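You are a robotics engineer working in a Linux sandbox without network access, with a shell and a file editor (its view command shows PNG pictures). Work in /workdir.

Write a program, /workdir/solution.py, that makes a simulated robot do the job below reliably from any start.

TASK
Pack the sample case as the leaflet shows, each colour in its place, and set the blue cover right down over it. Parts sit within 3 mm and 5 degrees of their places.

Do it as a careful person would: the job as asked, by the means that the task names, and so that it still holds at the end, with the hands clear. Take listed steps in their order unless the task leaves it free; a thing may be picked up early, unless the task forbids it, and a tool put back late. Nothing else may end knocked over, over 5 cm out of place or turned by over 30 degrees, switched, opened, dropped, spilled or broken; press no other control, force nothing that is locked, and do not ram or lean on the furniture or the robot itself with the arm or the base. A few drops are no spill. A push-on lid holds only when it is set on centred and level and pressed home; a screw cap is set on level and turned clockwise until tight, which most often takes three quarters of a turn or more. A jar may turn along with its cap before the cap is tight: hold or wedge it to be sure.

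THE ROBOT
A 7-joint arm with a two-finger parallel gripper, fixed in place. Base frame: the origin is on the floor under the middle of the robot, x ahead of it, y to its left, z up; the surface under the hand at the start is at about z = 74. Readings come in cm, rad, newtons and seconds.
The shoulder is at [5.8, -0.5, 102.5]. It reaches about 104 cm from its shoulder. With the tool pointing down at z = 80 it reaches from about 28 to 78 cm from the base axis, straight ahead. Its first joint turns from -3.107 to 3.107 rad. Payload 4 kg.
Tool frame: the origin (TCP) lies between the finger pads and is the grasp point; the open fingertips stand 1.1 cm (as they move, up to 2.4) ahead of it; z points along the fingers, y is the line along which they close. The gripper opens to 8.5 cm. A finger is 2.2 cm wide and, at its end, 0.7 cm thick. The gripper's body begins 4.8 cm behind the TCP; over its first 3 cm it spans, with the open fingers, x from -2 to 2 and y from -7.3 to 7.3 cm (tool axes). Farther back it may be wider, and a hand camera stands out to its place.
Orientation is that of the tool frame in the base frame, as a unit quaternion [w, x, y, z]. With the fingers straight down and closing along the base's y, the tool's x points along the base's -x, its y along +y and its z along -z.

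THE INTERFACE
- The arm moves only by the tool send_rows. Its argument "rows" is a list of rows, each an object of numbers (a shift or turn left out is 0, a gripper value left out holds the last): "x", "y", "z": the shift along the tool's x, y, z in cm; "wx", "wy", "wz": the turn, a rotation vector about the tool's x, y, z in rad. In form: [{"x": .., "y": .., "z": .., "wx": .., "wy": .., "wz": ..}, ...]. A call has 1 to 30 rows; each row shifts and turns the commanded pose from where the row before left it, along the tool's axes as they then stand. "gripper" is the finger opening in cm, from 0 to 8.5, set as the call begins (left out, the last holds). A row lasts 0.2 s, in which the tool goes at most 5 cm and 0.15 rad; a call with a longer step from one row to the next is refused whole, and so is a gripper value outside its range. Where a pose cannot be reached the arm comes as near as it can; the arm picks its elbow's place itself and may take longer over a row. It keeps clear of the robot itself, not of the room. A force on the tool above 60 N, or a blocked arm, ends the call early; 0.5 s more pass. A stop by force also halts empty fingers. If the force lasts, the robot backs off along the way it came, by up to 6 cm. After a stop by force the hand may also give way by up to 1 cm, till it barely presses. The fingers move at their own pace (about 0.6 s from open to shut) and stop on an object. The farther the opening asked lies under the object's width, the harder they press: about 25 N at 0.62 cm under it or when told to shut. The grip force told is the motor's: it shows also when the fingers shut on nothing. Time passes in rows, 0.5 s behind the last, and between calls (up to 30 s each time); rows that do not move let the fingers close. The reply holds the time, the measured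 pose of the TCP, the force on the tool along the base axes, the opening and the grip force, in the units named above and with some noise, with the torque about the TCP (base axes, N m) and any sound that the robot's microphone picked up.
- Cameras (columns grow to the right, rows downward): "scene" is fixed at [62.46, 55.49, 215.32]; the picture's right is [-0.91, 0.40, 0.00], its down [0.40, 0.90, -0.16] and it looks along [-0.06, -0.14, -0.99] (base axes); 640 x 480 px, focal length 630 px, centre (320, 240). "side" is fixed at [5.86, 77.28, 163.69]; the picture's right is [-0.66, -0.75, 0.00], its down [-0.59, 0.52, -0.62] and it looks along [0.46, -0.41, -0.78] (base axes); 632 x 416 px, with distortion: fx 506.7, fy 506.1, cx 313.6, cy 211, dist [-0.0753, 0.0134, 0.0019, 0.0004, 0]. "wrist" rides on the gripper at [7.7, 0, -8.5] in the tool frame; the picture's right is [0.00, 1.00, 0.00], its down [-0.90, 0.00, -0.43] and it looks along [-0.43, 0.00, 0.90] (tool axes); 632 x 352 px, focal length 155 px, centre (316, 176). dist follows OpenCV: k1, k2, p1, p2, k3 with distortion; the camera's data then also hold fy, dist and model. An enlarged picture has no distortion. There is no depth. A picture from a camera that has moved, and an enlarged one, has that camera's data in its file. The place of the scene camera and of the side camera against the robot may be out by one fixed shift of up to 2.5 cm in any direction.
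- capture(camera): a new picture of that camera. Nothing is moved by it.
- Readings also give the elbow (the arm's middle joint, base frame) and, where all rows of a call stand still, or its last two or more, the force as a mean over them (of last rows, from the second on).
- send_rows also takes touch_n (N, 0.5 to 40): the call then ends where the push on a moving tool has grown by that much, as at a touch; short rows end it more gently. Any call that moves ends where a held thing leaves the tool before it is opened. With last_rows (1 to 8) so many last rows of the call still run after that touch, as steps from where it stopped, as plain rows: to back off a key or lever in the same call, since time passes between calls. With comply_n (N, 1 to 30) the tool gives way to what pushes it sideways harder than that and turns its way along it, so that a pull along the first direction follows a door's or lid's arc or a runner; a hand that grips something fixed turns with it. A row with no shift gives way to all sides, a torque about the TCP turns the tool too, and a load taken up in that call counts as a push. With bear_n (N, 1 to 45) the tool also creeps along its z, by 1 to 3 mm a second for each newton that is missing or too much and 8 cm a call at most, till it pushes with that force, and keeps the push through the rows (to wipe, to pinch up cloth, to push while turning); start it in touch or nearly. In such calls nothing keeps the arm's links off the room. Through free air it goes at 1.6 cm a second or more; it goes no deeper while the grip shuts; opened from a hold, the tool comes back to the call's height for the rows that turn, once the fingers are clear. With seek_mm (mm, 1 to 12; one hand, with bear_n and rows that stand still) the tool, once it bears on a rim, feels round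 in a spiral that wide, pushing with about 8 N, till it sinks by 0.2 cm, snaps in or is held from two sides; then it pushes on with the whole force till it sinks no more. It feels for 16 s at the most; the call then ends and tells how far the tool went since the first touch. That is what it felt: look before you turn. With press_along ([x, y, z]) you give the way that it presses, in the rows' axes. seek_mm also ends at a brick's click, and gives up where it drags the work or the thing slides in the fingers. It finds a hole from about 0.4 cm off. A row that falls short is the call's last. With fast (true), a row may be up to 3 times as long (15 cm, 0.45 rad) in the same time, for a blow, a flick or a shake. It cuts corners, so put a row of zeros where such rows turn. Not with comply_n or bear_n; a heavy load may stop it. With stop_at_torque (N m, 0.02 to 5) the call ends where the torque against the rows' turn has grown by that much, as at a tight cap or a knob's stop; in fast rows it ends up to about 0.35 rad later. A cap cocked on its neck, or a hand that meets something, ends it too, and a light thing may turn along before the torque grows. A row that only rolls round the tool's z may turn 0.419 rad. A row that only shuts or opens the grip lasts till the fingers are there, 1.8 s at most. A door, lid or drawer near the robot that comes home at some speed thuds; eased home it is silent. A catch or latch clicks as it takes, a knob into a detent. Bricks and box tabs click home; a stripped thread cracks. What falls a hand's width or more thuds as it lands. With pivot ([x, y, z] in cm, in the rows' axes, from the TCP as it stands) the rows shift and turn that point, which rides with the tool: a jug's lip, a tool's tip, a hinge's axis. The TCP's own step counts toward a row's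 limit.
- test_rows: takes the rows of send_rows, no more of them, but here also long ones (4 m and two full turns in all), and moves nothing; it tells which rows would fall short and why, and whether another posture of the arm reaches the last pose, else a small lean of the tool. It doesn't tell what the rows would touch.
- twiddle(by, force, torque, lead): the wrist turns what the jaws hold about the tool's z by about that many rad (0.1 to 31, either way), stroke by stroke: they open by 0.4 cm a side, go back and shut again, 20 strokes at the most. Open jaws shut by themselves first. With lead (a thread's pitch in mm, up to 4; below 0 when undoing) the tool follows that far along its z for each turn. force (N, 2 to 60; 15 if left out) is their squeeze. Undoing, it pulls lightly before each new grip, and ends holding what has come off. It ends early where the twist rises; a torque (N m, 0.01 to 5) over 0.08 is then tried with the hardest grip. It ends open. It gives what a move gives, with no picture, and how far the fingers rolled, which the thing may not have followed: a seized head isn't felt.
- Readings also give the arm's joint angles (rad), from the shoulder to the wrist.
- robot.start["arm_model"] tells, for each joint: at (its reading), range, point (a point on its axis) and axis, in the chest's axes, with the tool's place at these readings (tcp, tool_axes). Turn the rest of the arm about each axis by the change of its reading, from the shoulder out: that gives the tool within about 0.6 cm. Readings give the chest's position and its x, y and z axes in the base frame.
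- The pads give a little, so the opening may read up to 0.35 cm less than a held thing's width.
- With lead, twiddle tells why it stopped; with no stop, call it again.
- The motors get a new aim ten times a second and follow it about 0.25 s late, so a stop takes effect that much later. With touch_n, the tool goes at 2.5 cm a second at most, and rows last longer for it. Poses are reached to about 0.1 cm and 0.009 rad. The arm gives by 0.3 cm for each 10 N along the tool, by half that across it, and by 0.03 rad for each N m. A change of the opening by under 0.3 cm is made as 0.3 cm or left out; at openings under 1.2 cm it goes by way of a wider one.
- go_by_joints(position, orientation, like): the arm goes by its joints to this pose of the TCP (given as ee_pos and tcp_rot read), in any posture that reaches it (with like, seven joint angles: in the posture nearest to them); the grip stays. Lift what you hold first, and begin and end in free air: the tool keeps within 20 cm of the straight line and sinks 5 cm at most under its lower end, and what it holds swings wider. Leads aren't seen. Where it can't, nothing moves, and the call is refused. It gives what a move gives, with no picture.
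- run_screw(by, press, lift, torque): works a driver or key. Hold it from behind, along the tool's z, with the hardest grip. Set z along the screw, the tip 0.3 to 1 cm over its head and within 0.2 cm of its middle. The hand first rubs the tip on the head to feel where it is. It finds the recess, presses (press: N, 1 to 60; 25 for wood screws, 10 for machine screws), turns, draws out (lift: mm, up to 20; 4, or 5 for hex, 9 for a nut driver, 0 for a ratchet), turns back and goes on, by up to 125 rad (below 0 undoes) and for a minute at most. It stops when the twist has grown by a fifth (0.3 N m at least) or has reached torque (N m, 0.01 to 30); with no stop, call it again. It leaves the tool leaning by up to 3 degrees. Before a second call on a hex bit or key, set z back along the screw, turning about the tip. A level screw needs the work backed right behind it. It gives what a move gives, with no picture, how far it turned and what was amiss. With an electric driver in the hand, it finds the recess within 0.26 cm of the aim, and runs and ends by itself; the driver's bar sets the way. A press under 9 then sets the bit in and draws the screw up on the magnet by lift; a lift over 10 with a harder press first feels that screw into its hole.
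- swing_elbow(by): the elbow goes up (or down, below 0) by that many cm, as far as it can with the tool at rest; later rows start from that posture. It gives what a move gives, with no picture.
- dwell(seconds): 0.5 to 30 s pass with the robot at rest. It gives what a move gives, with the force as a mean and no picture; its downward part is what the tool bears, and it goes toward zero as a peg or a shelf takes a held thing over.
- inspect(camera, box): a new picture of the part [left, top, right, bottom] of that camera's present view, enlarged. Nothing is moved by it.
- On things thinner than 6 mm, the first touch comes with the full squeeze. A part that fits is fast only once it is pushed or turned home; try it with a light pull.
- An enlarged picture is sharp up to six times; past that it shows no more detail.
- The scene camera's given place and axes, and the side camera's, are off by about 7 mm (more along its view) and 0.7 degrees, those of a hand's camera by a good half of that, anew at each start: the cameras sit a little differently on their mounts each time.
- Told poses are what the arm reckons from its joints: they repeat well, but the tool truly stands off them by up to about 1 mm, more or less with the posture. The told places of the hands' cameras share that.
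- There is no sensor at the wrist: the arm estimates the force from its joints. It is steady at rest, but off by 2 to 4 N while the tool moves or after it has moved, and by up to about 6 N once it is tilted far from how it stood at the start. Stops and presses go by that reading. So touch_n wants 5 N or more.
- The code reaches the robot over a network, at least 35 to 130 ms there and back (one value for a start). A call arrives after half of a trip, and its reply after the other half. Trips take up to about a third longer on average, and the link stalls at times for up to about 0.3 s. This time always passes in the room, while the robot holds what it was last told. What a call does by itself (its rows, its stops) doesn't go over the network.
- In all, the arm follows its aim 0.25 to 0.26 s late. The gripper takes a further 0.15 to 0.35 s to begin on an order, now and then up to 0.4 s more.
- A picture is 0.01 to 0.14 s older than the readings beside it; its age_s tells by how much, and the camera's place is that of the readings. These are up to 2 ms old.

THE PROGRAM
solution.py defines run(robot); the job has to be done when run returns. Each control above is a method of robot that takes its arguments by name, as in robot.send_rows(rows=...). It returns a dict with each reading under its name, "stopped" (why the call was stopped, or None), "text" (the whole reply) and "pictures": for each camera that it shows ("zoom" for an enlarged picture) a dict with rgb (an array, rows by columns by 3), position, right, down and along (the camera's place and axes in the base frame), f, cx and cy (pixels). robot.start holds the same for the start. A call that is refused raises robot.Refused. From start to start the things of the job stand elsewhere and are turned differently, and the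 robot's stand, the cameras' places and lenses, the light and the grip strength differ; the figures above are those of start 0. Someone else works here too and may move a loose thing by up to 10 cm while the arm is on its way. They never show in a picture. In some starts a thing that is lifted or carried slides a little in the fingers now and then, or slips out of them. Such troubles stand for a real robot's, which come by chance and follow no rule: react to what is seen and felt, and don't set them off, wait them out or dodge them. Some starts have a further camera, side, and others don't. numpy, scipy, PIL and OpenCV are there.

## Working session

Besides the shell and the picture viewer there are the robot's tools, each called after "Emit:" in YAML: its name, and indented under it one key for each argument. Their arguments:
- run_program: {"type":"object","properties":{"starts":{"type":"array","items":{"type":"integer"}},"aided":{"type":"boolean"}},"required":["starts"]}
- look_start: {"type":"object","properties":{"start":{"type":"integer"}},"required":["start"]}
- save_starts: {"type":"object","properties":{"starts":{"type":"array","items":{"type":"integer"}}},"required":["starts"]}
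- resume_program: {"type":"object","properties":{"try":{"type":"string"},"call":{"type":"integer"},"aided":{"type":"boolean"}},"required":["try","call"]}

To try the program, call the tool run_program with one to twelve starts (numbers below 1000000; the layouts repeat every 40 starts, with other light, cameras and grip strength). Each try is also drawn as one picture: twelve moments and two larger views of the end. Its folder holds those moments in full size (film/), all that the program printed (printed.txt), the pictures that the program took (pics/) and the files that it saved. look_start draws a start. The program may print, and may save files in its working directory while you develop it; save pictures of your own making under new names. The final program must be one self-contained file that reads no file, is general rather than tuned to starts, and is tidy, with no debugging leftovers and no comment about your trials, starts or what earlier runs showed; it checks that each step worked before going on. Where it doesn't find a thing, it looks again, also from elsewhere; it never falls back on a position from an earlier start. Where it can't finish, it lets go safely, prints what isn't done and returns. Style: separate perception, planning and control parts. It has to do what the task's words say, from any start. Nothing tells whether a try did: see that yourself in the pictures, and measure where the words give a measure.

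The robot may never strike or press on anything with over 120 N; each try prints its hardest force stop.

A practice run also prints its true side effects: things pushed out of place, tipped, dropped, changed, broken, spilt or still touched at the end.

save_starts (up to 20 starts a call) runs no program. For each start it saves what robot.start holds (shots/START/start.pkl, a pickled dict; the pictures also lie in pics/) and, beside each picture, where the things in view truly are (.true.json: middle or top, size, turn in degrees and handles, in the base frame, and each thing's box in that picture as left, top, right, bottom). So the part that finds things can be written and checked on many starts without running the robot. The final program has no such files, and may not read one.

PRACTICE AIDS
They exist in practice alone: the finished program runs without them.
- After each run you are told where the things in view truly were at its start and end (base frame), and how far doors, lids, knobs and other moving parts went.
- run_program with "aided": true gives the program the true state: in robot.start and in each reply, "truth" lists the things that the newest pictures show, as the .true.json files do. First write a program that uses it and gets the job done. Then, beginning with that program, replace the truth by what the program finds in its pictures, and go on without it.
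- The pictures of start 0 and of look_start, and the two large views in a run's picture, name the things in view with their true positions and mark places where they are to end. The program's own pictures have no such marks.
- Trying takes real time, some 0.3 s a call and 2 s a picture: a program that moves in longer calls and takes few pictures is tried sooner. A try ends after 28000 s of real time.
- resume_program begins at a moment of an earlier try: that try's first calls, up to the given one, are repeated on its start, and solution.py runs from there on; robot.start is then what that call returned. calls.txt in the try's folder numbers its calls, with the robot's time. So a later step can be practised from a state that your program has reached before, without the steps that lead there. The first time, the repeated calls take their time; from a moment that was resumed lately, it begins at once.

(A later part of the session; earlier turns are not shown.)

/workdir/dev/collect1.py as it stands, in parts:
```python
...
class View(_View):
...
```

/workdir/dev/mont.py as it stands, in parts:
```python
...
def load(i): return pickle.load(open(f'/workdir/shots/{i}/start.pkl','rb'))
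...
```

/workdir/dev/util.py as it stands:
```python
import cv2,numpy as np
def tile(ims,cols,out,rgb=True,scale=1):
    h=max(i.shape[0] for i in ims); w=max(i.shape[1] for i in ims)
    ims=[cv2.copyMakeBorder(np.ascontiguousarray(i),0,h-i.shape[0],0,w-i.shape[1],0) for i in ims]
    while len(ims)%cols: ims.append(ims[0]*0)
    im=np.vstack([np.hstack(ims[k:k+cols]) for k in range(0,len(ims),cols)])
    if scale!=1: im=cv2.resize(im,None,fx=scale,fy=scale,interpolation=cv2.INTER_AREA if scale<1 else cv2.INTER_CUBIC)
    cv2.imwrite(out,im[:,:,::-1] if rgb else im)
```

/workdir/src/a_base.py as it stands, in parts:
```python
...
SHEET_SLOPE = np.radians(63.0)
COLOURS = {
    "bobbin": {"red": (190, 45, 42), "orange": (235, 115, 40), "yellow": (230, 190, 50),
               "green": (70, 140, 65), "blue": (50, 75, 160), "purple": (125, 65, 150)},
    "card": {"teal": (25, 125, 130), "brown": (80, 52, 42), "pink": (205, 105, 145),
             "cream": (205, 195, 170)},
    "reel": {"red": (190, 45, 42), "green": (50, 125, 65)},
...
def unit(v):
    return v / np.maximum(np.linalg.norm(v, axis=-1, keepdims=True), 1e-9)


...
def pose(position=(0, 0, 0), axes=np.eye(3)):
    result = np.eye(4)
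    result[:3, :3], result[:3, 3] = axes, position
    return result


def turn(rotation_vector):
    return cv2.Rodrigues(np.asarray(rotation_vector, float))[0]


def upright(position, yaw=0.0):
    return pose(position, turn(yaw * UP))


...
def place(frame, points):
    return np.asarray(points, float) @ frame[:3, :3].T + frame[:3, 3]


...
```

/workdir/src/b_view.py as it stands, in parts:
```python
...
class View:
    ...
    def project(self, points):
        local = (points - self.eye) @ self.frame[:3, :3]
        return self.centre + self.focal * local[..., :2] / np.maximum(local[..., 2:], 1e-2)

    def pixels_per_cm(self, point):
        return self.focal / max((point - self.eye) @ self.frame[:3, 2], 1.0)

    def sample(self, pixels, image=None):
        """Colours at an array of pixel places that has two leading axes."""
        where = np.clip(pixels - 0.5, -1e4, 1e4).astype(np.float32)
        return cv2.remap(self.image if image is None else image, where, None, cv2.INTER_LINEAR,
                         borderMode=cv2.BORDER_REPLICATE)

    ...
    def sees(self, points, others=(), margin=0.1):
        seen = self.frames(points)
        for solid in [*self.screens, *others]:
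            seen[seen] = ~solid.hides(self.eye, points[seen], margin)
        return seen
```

View /workdir/dev/out/log1.png

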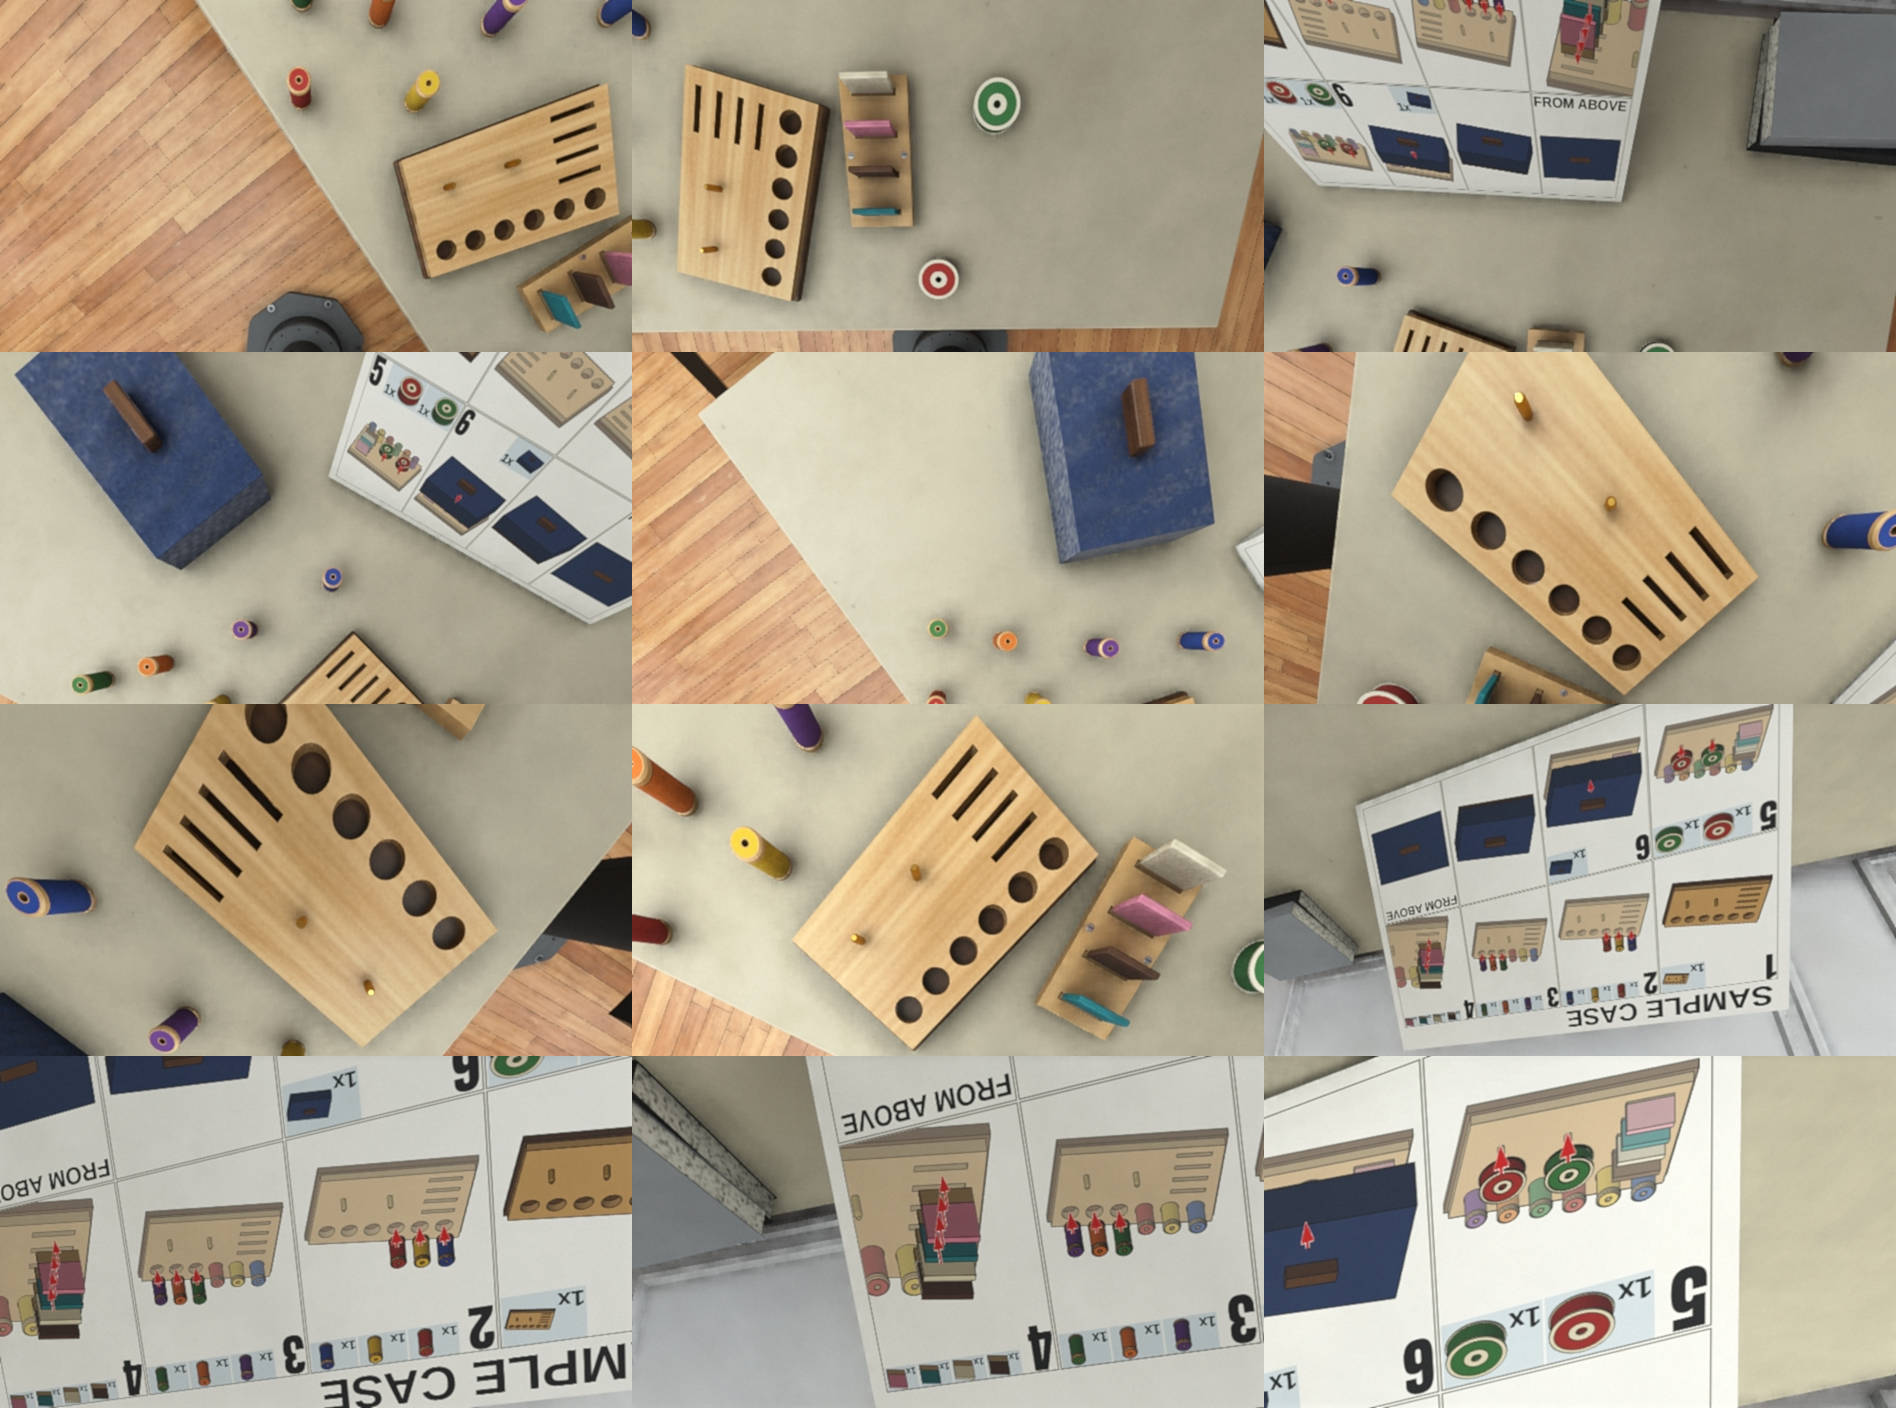

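View /workdir/dev/out/log28.png

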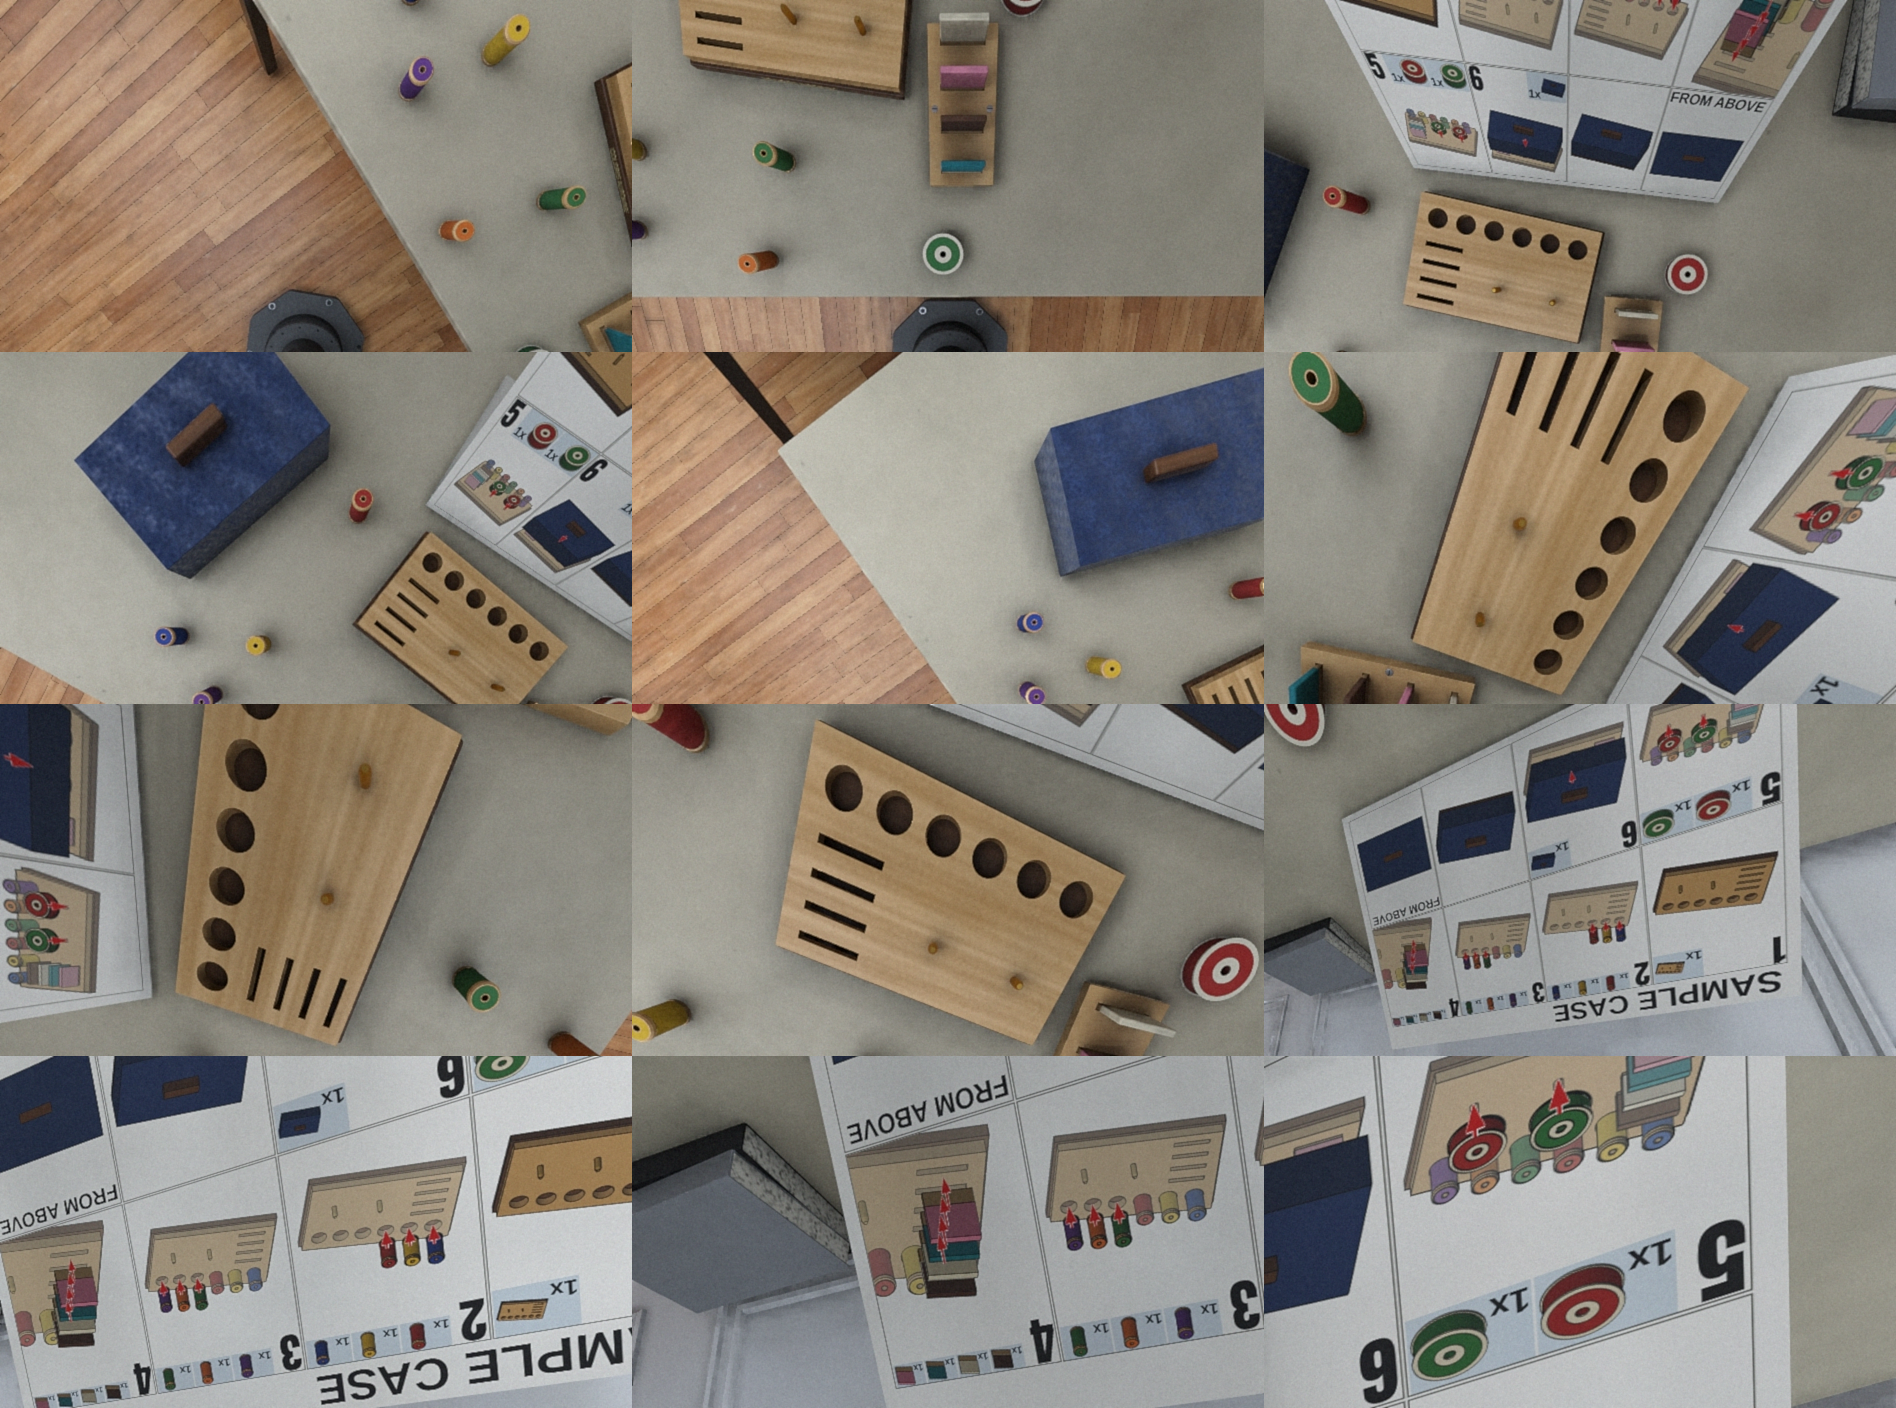

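View /workdir/dev/out/log31.png

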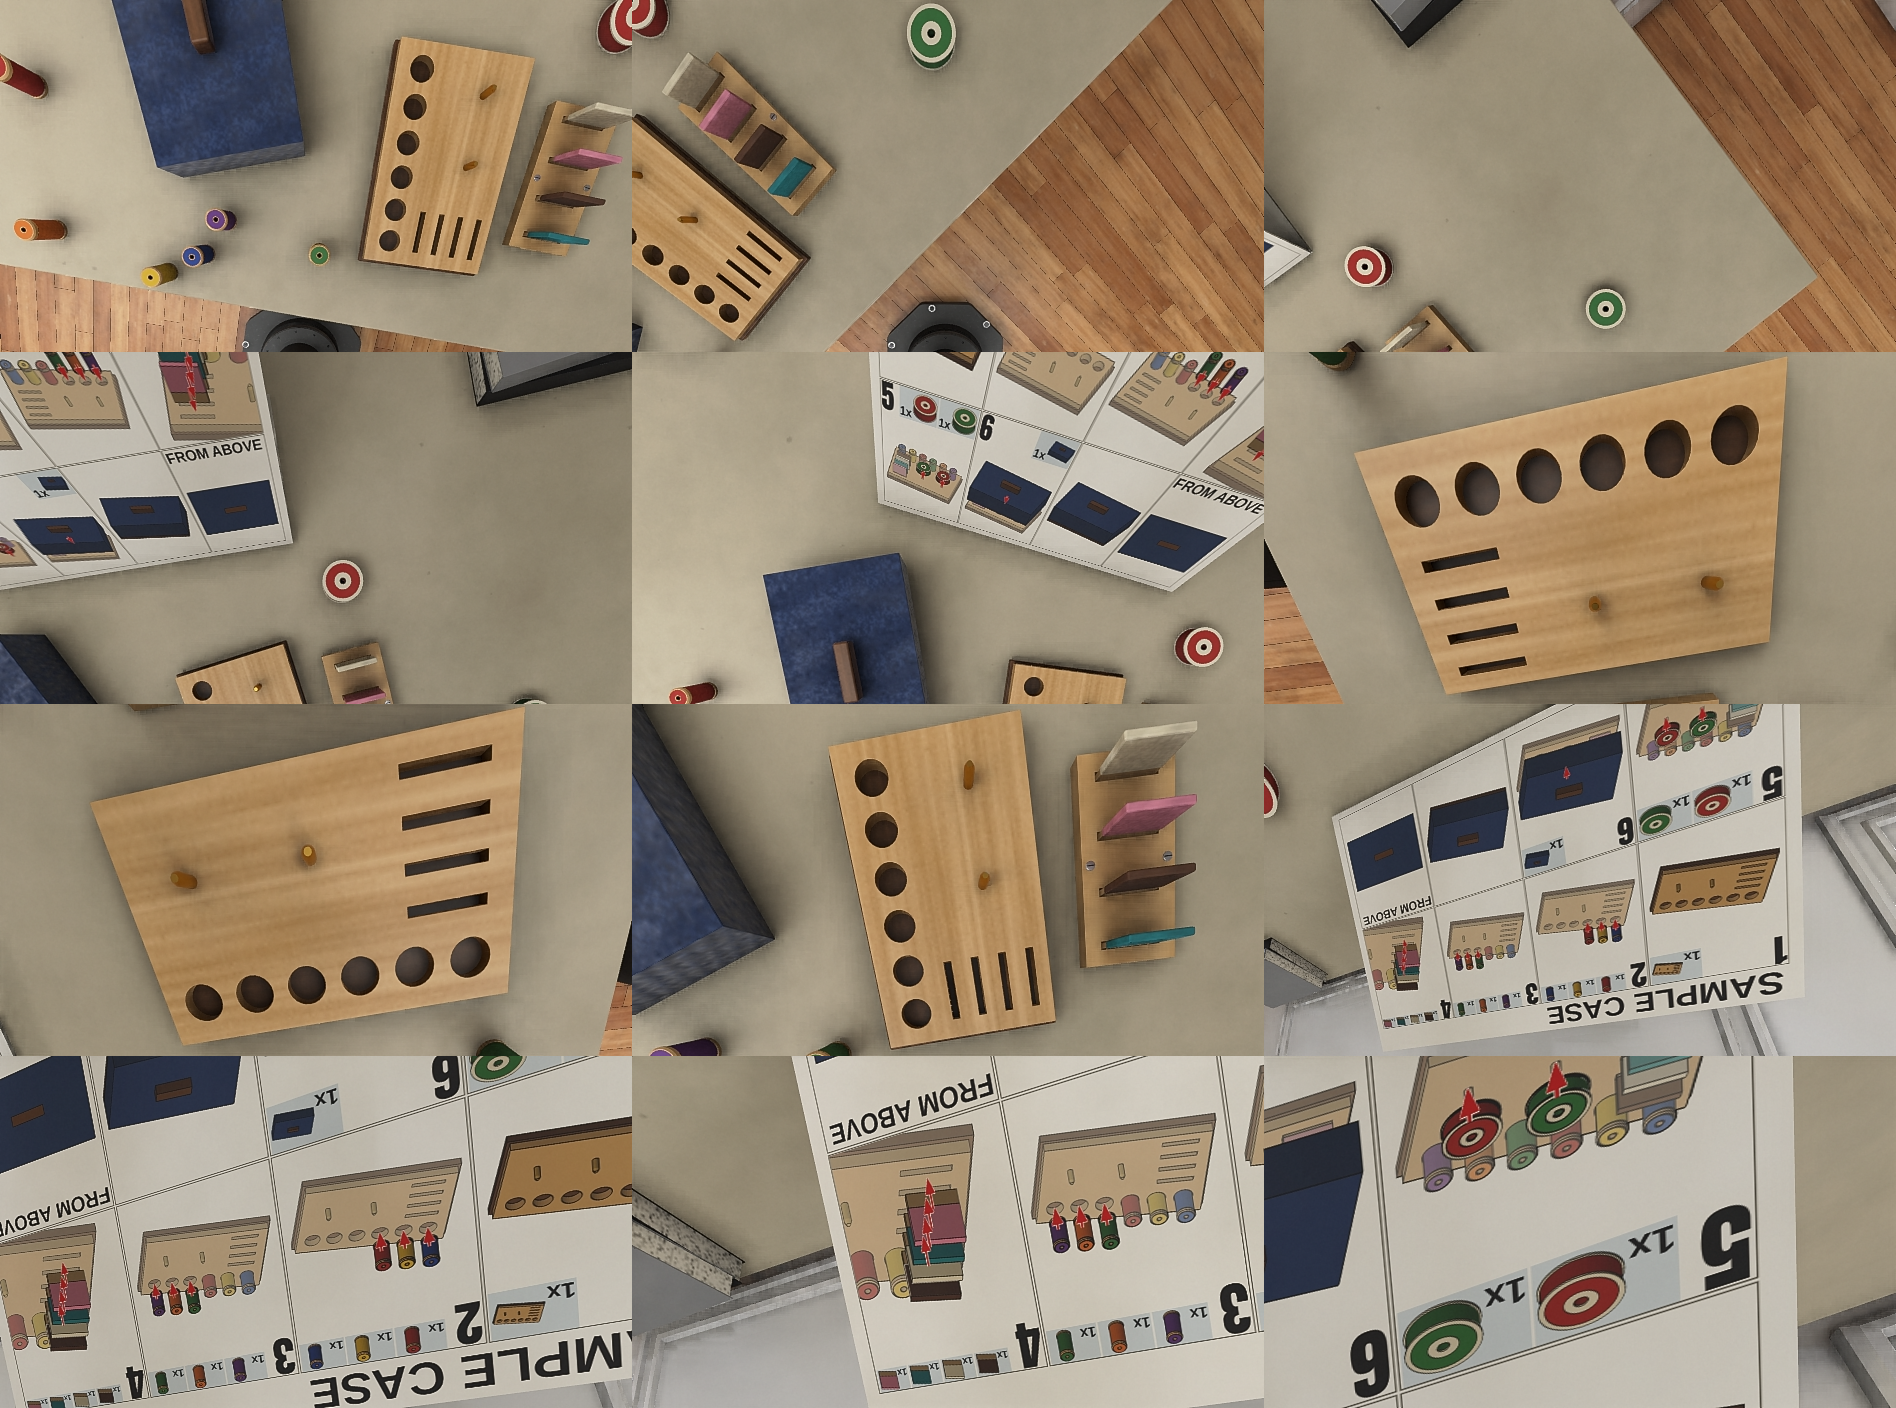

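```bash
cd /workdir && cat > dev/t1.py <<'E'
import sys,pickle,glob,json; sys.path.insert(0,'/workdir/dev')
from util import *
L=pickle.load(open('runs/008_start2/log.pkl','rb'))
ims=[]
for i,l in enumerate(L):
    p=l[2].get('pictures') or {}
    for k,v in p.items(): ims.append(v['rgb']); print(i,l[0],k,round(v['f']),end=' | ')
tile(ims,4,'dev/out/a.png',scale=.75)
print()
import numpy as np
for s in range(40):
    st=pickle.load(open(f'shots/{s}/start.pkl','rb')); c=st['pictures']['scene']
    o,a=np.array(c['position']),np.array(c['along']); q=o+a*(74-o[2])/a[2]
    T=json.load(open(glob.glob(f'shots/{s}/pics/*scene.true.json')[0]))
    T=T if isinstance(T,list) else T.get('things',T)
    az0=np.degrees(np.arctan2(q[1],q[0]-6))
    P=np.array([t.get('centre') or t.get('top') for t in T if any(k in t['name'] for k in('bobbin','reel','card','case','leaflet'))])
    az=np.degrees(np.arctan2(P[:,1],P[:,0]-6))-az0
    print(s,q[:2].round(),round(az0),az.min().round(),az.max().round(),np.round(st['ee_pos']),end=' | ' if s%2==0 else '\n')
E
python3 dev/t1.py
```

```text
0 hand zoom 1518 | 1 hand zoom 1518 | 2 hand zoom 1518 | 3 card hover zoom 466 | 4 card at zoom 466 | 5 card shut zoom 466 | 6 card up zoom 468 | 7 card foot zoom 927 | 8 card side zoom 3060 | 9 card side zoom 3101 | 10 card side zoom 3101 | 
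0 [53. 35.] 36 -45.0 29.0 [ 44.  14. 108.] | 1 [55. 43.] 41 -47.0 15.0 [ 22.  40. 102.]
2 [51. 41.] 42 -29.0 27.0 [ 20.  41. 108.] | 3 [66. 36.] 31 -37.0 30.0 [ 49. -23. 100.]
4 [57. 19.] 21 -31.0 30.0 [ 53. -11. 100.] | 5 [59. 37.] 35 -42.0 22.0 [ 27.  37. 108.]
6 [47. 33.] 39 -45.0 18.0 [44. 33. 98.] | 7 [51. 30.] 33 -57.0 26.0 [ 38.  28. 108.]
8 [45. 38.] 45 -62.0 21.0 [ 11.  45. 101.] | 9 [59. 25.] 25 -44.0 33.0 [ 42. -18. 109.]
10 [49. 41.] 43 -66.0 21.0 [ 29.  38. 101.] | 11 [61. 33.] 31 -51.0 23.0 [ 47. -27. 100.]
12 [48. 22.] 28 -61.0 34.0 [ 29.  36. 102.] | 13 [52. 42.] 42 -38.0 26.0 [ 43.  -6. 108.]
14 [52. 39.] 40 -65.0 25.0 [ 33.  35. 106.] | 15 [47. 27.] 33 -56.0 24.0 [ 46.   5. 107.]
16 [50. 38.] 41 -49.0 25.0 [ 46.  29. 102.] | 17 [53. 15.] 18 -44.0 42.0 [ 44.  32. 105.]
18 [52. 25.] 29 -52.0 25.0 [ 41. -13. 109.] | 19 [52. 28.] 32 -57.0 34.0 [ 54.   6. 100.]
20 [52. 48.] 46 -45.0 20.0 [ 44.   9. 109.] | 21 [49. 27.] 33 -49.0 25.0 [ 36.  28. 100.]
22 [51. 25.] 29 -49.0 37.0 [ 38.  28. 109.] | 23 [52. 37.] 38 -46.0 18.0 [ 47.  27. 105.]
24 [41. 26.] 37 -58.0 26.0 [ 46.  -2. 109.] | 25 [56. 30.] 31 -44.0 18.0 [ 40.  22. 108.]
26 [65. 42.] 36 -28.0 23.0 [ 22.  40. 105.] | 27 [60. 38.] 35 -41.0 25.0 [ 40.  18. 105.]
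28 [64. 37.] 32 -39.0 14.0 [ 45.  11. 103.] | 29 [51. 37.] 40 -44.0 23.0 [ 46.   7. 108.]
30 [59. 29.] 29 -42.0 29.0 [ 44. -14. 109.] | 31 [34. 34.] 51 -49.0 42.0 [ 50.  24. 102.]
32 [59. 21.] 21 -42.0 31.0 [ 40.  28. 105.] | 33 [50. 29.] 33 -44.0 31.0 [51. 17. 99.]
34 [61. 40.] 36 -38.0 27.0 [ 51.  16. 109.] | 35 [59. 27.] 27 -38.0 30.0 [ 48.  25. 105.]
36 [51. 25.] 29 -52.0 25.0 [ 51.   7. 101.] | 37 [63. 30.] 27 -38.0 29.0 [ 48.  -2. 102.]
38 [55. 25.] 27 -54.0 32.0 [ 43.  17. 108.] | 39 [59. 37.] 35 -32.0 22.0 [ 21.  41. 105.]
```

View /workdir/dev/out/a.png

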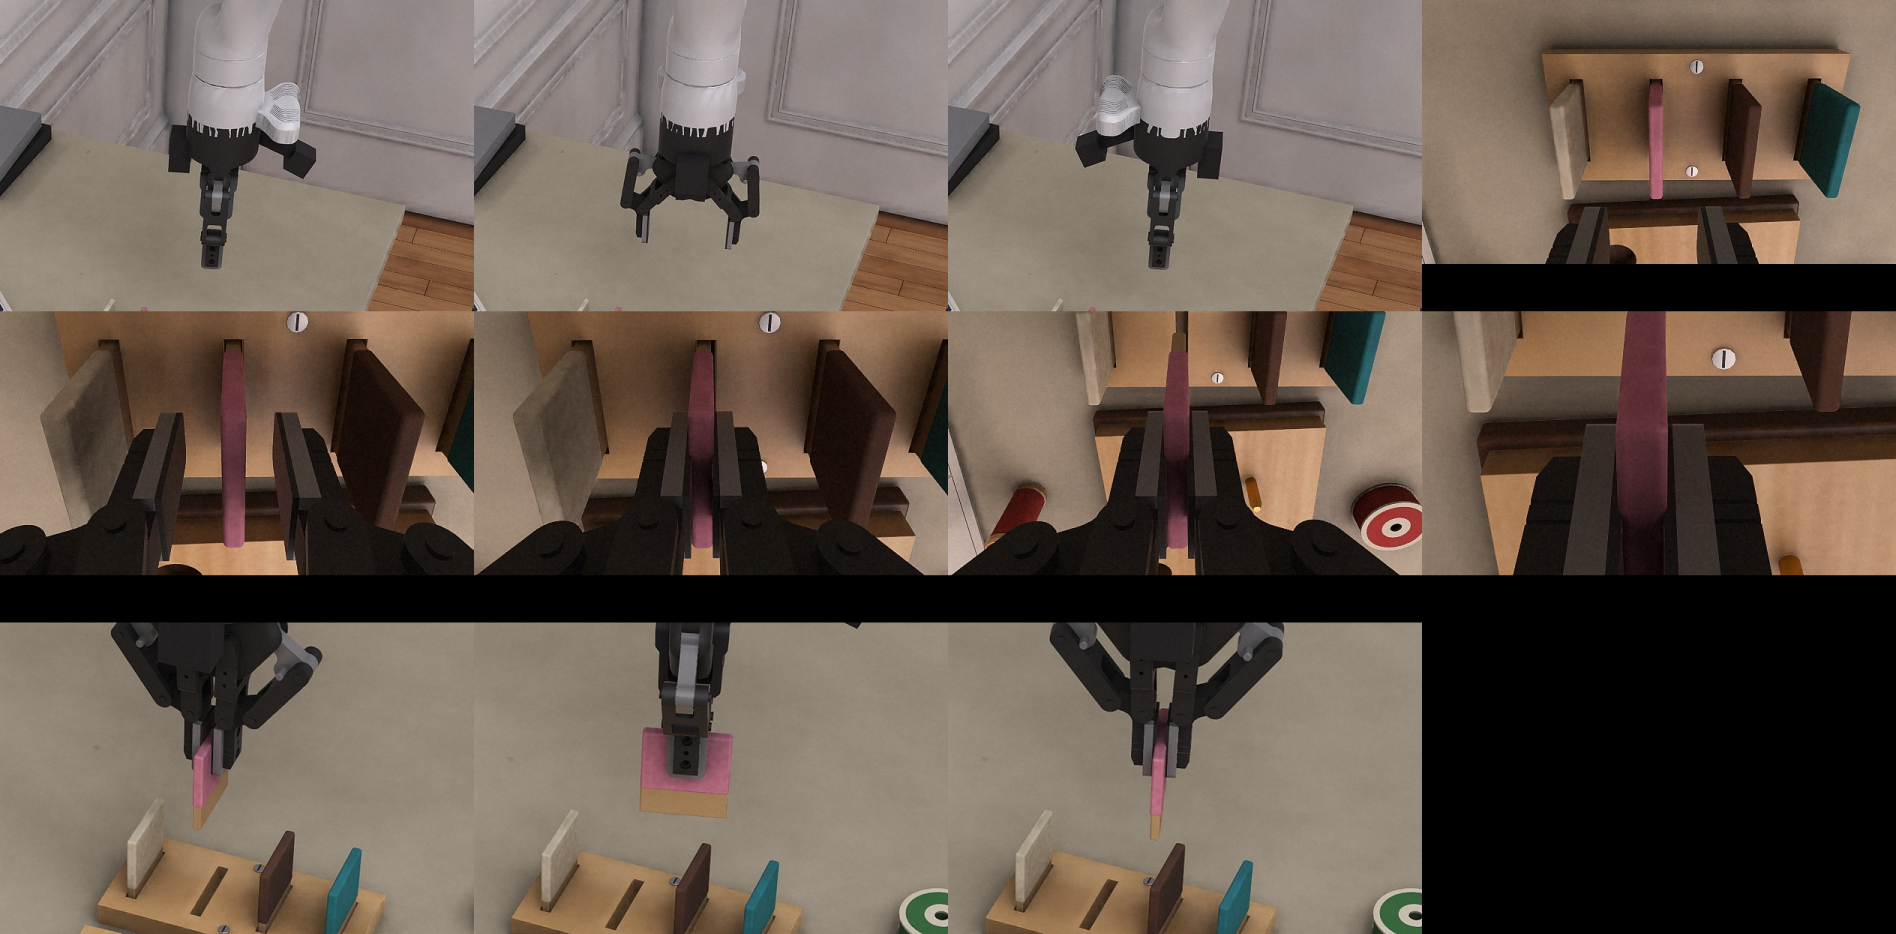

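```bash
cd /workdir && cat > dev/lib.py <<'E'
import sys,pickle,glob,json,time; sys.path.insert(0,'/workdir/dev')
from util import *
import os
for _f in sorted(glob.glob('/workdir/src/*.py')): exec(compile(open(_f).read(),_f,'exec'))
np.set_printoptions(precision=3,suppress=True,linewidth=170)
def truth0(s):
    R={}
    for f in glob.glob(f'/workdir/shots/{s}/pics/*.true.json'):
        T=json.load(open(f)); T=T if isinstance(T,list) else T.get('things',T)
        R.update({t['name']:t for t in T})
    return R
def tname(t):
    return {'bobbin':f'{t.colour} silk bobbin','card':f'{t.colour} wool card','reel':f'{t.colour} braid reel','case':'sample case','cover':'case cover','leaflet':'leaflet'}[t.kind]
E
cat > dev/t2.py <<'E'
from lib import *
from collections import defaultdict
print(truth0(0)['red silk bobbin'],truth0(0)['case cover'],truth0(0)['leaflet'])
S=defaultdict(list)
hsv=lambda c: cv2.cvtColor(np.float32(c).reshape(1,1,3)/255,cv2.COLOR_RGB2HSV)[0,0]
for s in range(40):
    st=pickle.load(open(f'shots/{s}/start.pkl','rb')); T=truth0(s)
    v=View(st['pictures']['wrist'],opening=8.5); v.image=st['pictures']['wrist']['rgb'].astype('f4')
    for n,t in T.items():
        c=np.array(t['centre']); 
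        if 'bobbin' in n: c[2]=76.8;r=1.0
        elif 'card' in n: c[2]=78.6;r=1.0
        elif 'reel' in n: c[2]=76;r=2
        elif 'cover' in n: c[2]=81;r=6
        elif 'sample' in n: c[2]=76.6;r=5
        else: continue
        if not v.sees(c[None],margin=1)[0] or v.pixels_per_cm(c)<3.0: continue
        u=v.project(c); k=v.pixels_per_cm(c)
        R=int(k*(r+(1.5 if r<3 else 0))); x,y=u.astype(int)
        P=v.image[max(y-R,0):y+R+1,max(x-R,0):x+R+1].reshape(-1,3)
        if r<3:
            kind='bobbin' if 'bobbin' in n else 'card' if 'card' in n else 'reel'
            ref=np.array(COLOURS[kind][n.split()[0]],float)
            d=np.linalg.norm(unit(P+8)-unit(ref+8),axis=1)+.05*abs(np.log((P.sum(1)+1)/ref.sum())); P=P[np.argsort(d)[:max(4,len(P)//8)]]
        S[n].append(np.median(P,0))
    S['table'].append(np.median(v.sample(v.project(np.array([[st['ee_pos'][0]+x,st['ee_pos'][1]+y,74] for x in range(-5,30,3) for y in range(-20,20,3)]))[None])[0],0))
for n in sorted(S):
    A=np.array(S[n]); H=np.array([hsv(c) for c in A]); h0=hsv(np.median(A,0))[0]; dh=(H[:,0]-h0+180)%360-180
    print(f'{n:20s}',len(A),np.median(A,0).round(),'h',round(h0),np.percentile(dh,[0,10,90,100]).round(),'s',np.percentile(H[:,1],[0,10,50,90,100]).round(2),'v',np.percentile(H[:,2],[0,10,50,90,100]).round(2))
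E
cd /workdir && PYTHONPATH=dev python3 dev/t2.py
```

```text
Traceback (most recent call last):
  File "/workdir/dev/t2.py", line 1, in <module>
    from lib import *
  File "/workdir/dev/lib.py", line 2, in <module>
    from util import *
  File "/workdir/dev/util.py", line 1, in <module>
    import cv2,numpy as np
ModuleNotFoundError: No module named 'cv2'
```

```bash
cd /workdir && echo $PYTHONPATH; python3 dev/t2.py
```

```text
  File "/workdir/dev/t2.py", line 3, in <module>
    print(truth0(0)['red silk bobbin'],truth0(0)['case cover'],truth0(0)['leaflet'])
                                                               ~~~~~~~~~^^^^^^^^^^^
KeyError: 'leaflet'
```

```bash
cd /workdir && sed -i "s/,truth0(0)\['leaflet'\])/)/" dev/t2.py && python3 dev/t2.py
```

```text
{'name': 'red silk bobbin', 'centre': [32.4, 45.5, 76.6], 'size': [2.6, 2.6, 5.2], 'yaw': 70.0, 'tilt': 0, 'foot_top_z': [74.0, 79.2], 'box': [412, 233, 427, 248]} {'name': 'case cover', 'centre': [54.9, 61.4, 78.6], 'size': [25.3, 16.1, 9.2], 'yaw': -102.0, 'tilt': 0, 'foot_top_z': [74.0, 83.1], 'box': [308, 282, 407, 417]}
blue silk bobbin     27 [36. 44. 77.] h 228 [-5. -4.  7. 30.] s [0.25 0.41 0.56 0.62 0.69] v [0.22 0.25 0.3  0.57 0.61]
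brown wool card      24 [74. 54. 41.] h 23 [-7. -4.  5.  6.] s [0.35 0.41 0.47 0.49 0.51] v [0.21 0.24 0.29 0.32 0.36]
case cover           16 [ 94. 100. 122.] h 228 [-9. -8.  5. 18.] s [0.1  0.14 0.21 0.35 0.37] v [0.38 0.42 0.48 0.59 0.67]
cream wool card      14 [184. 173. 150.] h 40 [-7. -1. 11. 12.] s [0.14 0.15 0.17 0.19 0.25] v [0.42 0.46 0.72 0.79 0.85]
green braid reel     25 [ 69. 109.  69.] h 120 [-25. -18.   9.  15.] s [0.32 0.36 0.42 0.44 0.47] v [0.36 0.38 0.43 0.53 0.65]
green silk bobbin    33 [49. 79. 45.] h 113 [-38. -21.   7.  14.] s [0.38 0.39 0.44 0.48 0.51] v [0.18 0.22 0.31 0.49 0.56]
orange silk bobbin   29 [128.  62.  27.] h 21 [-1. -1.  3.  6.] s [0.68 0.72 0.78 0.83 0.83] v [0.35 0.39 0.5  0.7  0.84]
pink wool card       19 [131.  80.  88.] h 350 [-25.  -9.   2.   8.] s [0.31 0.36 0.4  0.44 0.45] v [0.39 0.45 0.51 0.61 0.7 ]
purple silk bobbin   32 [78. 48. 85.] h 288 [-18. -16.  12.  27.] s [0.37 0.4  0.44 0.48 0.51] v [0.2  0.26 0.33 0.54 0.6 ]
red braid reel       24 [138.  52.  46.] h 4 [-4. -2.  3.  6.] s [0.55 0.62 0.67 0.74 0.76] v [0.45 0.49 0.54 0.65 0.91]
red silk bobbin      30 [106.  37.  30.] h 6 [-3. -2.  2.  8.] s [0.64 0.66 0.71 0.75 0.77] v [0.24 0.33 0.42 0.59 0.65]
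sample case          25 [204. 166. 112.] h 35 [-5. -3.  5. 24.] s [0.29 0.36 0.44 0.52 0.56] v [0.66 0.72 0.8  0.91 1.  ]
table                40 [172. 161. 131.] h 44 [-16. -13.   6.  35.] s [0.06 0.17 0.23 0.42 0.52] v [0.53 0.61 0.68 0.77 0.99]
teal wool card       28 [ 49. 102. 104.] h 182 [-10.  -5.   5.  11.] s [0.45 0.5  0.55 0.61 0.67] v [0.32 0.37 0.41 0.49 0.64]
yellow silk bobbin   30 [134. 107.  32.] h 44 [-6. -3.  1.  2.] s [0.68 0.72 0.77 0.79 0.81] v [0.32 0.43 0.53 0.78 0.88]
```

```bash
cd /workdir && cat > dev/t3.py <<'E'
from lib import *
from scipy.optimize import least_squares
# rectify leaflets from hand-picked corners (tile coords of picture 8)
C={1:[(1791-1264,1008-704),(1404-1264,1048-704),(1356-1264,804-704),None],}
out=[]
for s in (1,28,31):
    LOG,TR=pickle.load(open(f'runs/009_start{s}/log.pkl','rb'))
    V=[View(p) for t,p in LOG if t=='leaflet']
    t=TR['leaflet']; print(t)
    L=upright([*t['centre'][:2],74],np.radians(t['yaw']))@pose((0,-3,13.3),turn((SHEET_SLOPE,0,0)))
    g=np.stack(np.meshgrid(np.arange(-24,24,.05),np.arange(17,-17,-.05)),-1); g=np.dstack([g,0*g[...,0]])
    out.append(V[0].sample(V[0].project(place(L,g))).astype('u1'))
tile(out,2,'dev/out/a.png')
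E
python3 dev/t3.py
```

```text
{'name': 'leaflet', 'centre': [94.8, 22.0, 87.3], 'size': [42.0, 19.3, 26.5], 'yaw': -89.0, 'tilt': 0, 'foot_top_z': [74.0, 100.5]}
{'name': 'leaflet', 'centre': [96.3, 8.9, 87.3], 'size': [42.0, 19.3, 26.5], 'yaw': -92.0, 'tilt': 0, 'foot_top_z': [74.0, 100.5]}
{'name': 'leaflet', 'centre': [68.8, 64.9, 87.3], 'size': [42.0, 19.3, 26.5], 'yaw': -51.0, 'tilt': 0, 'foot_top_z': [74.0, 100.5]}
```

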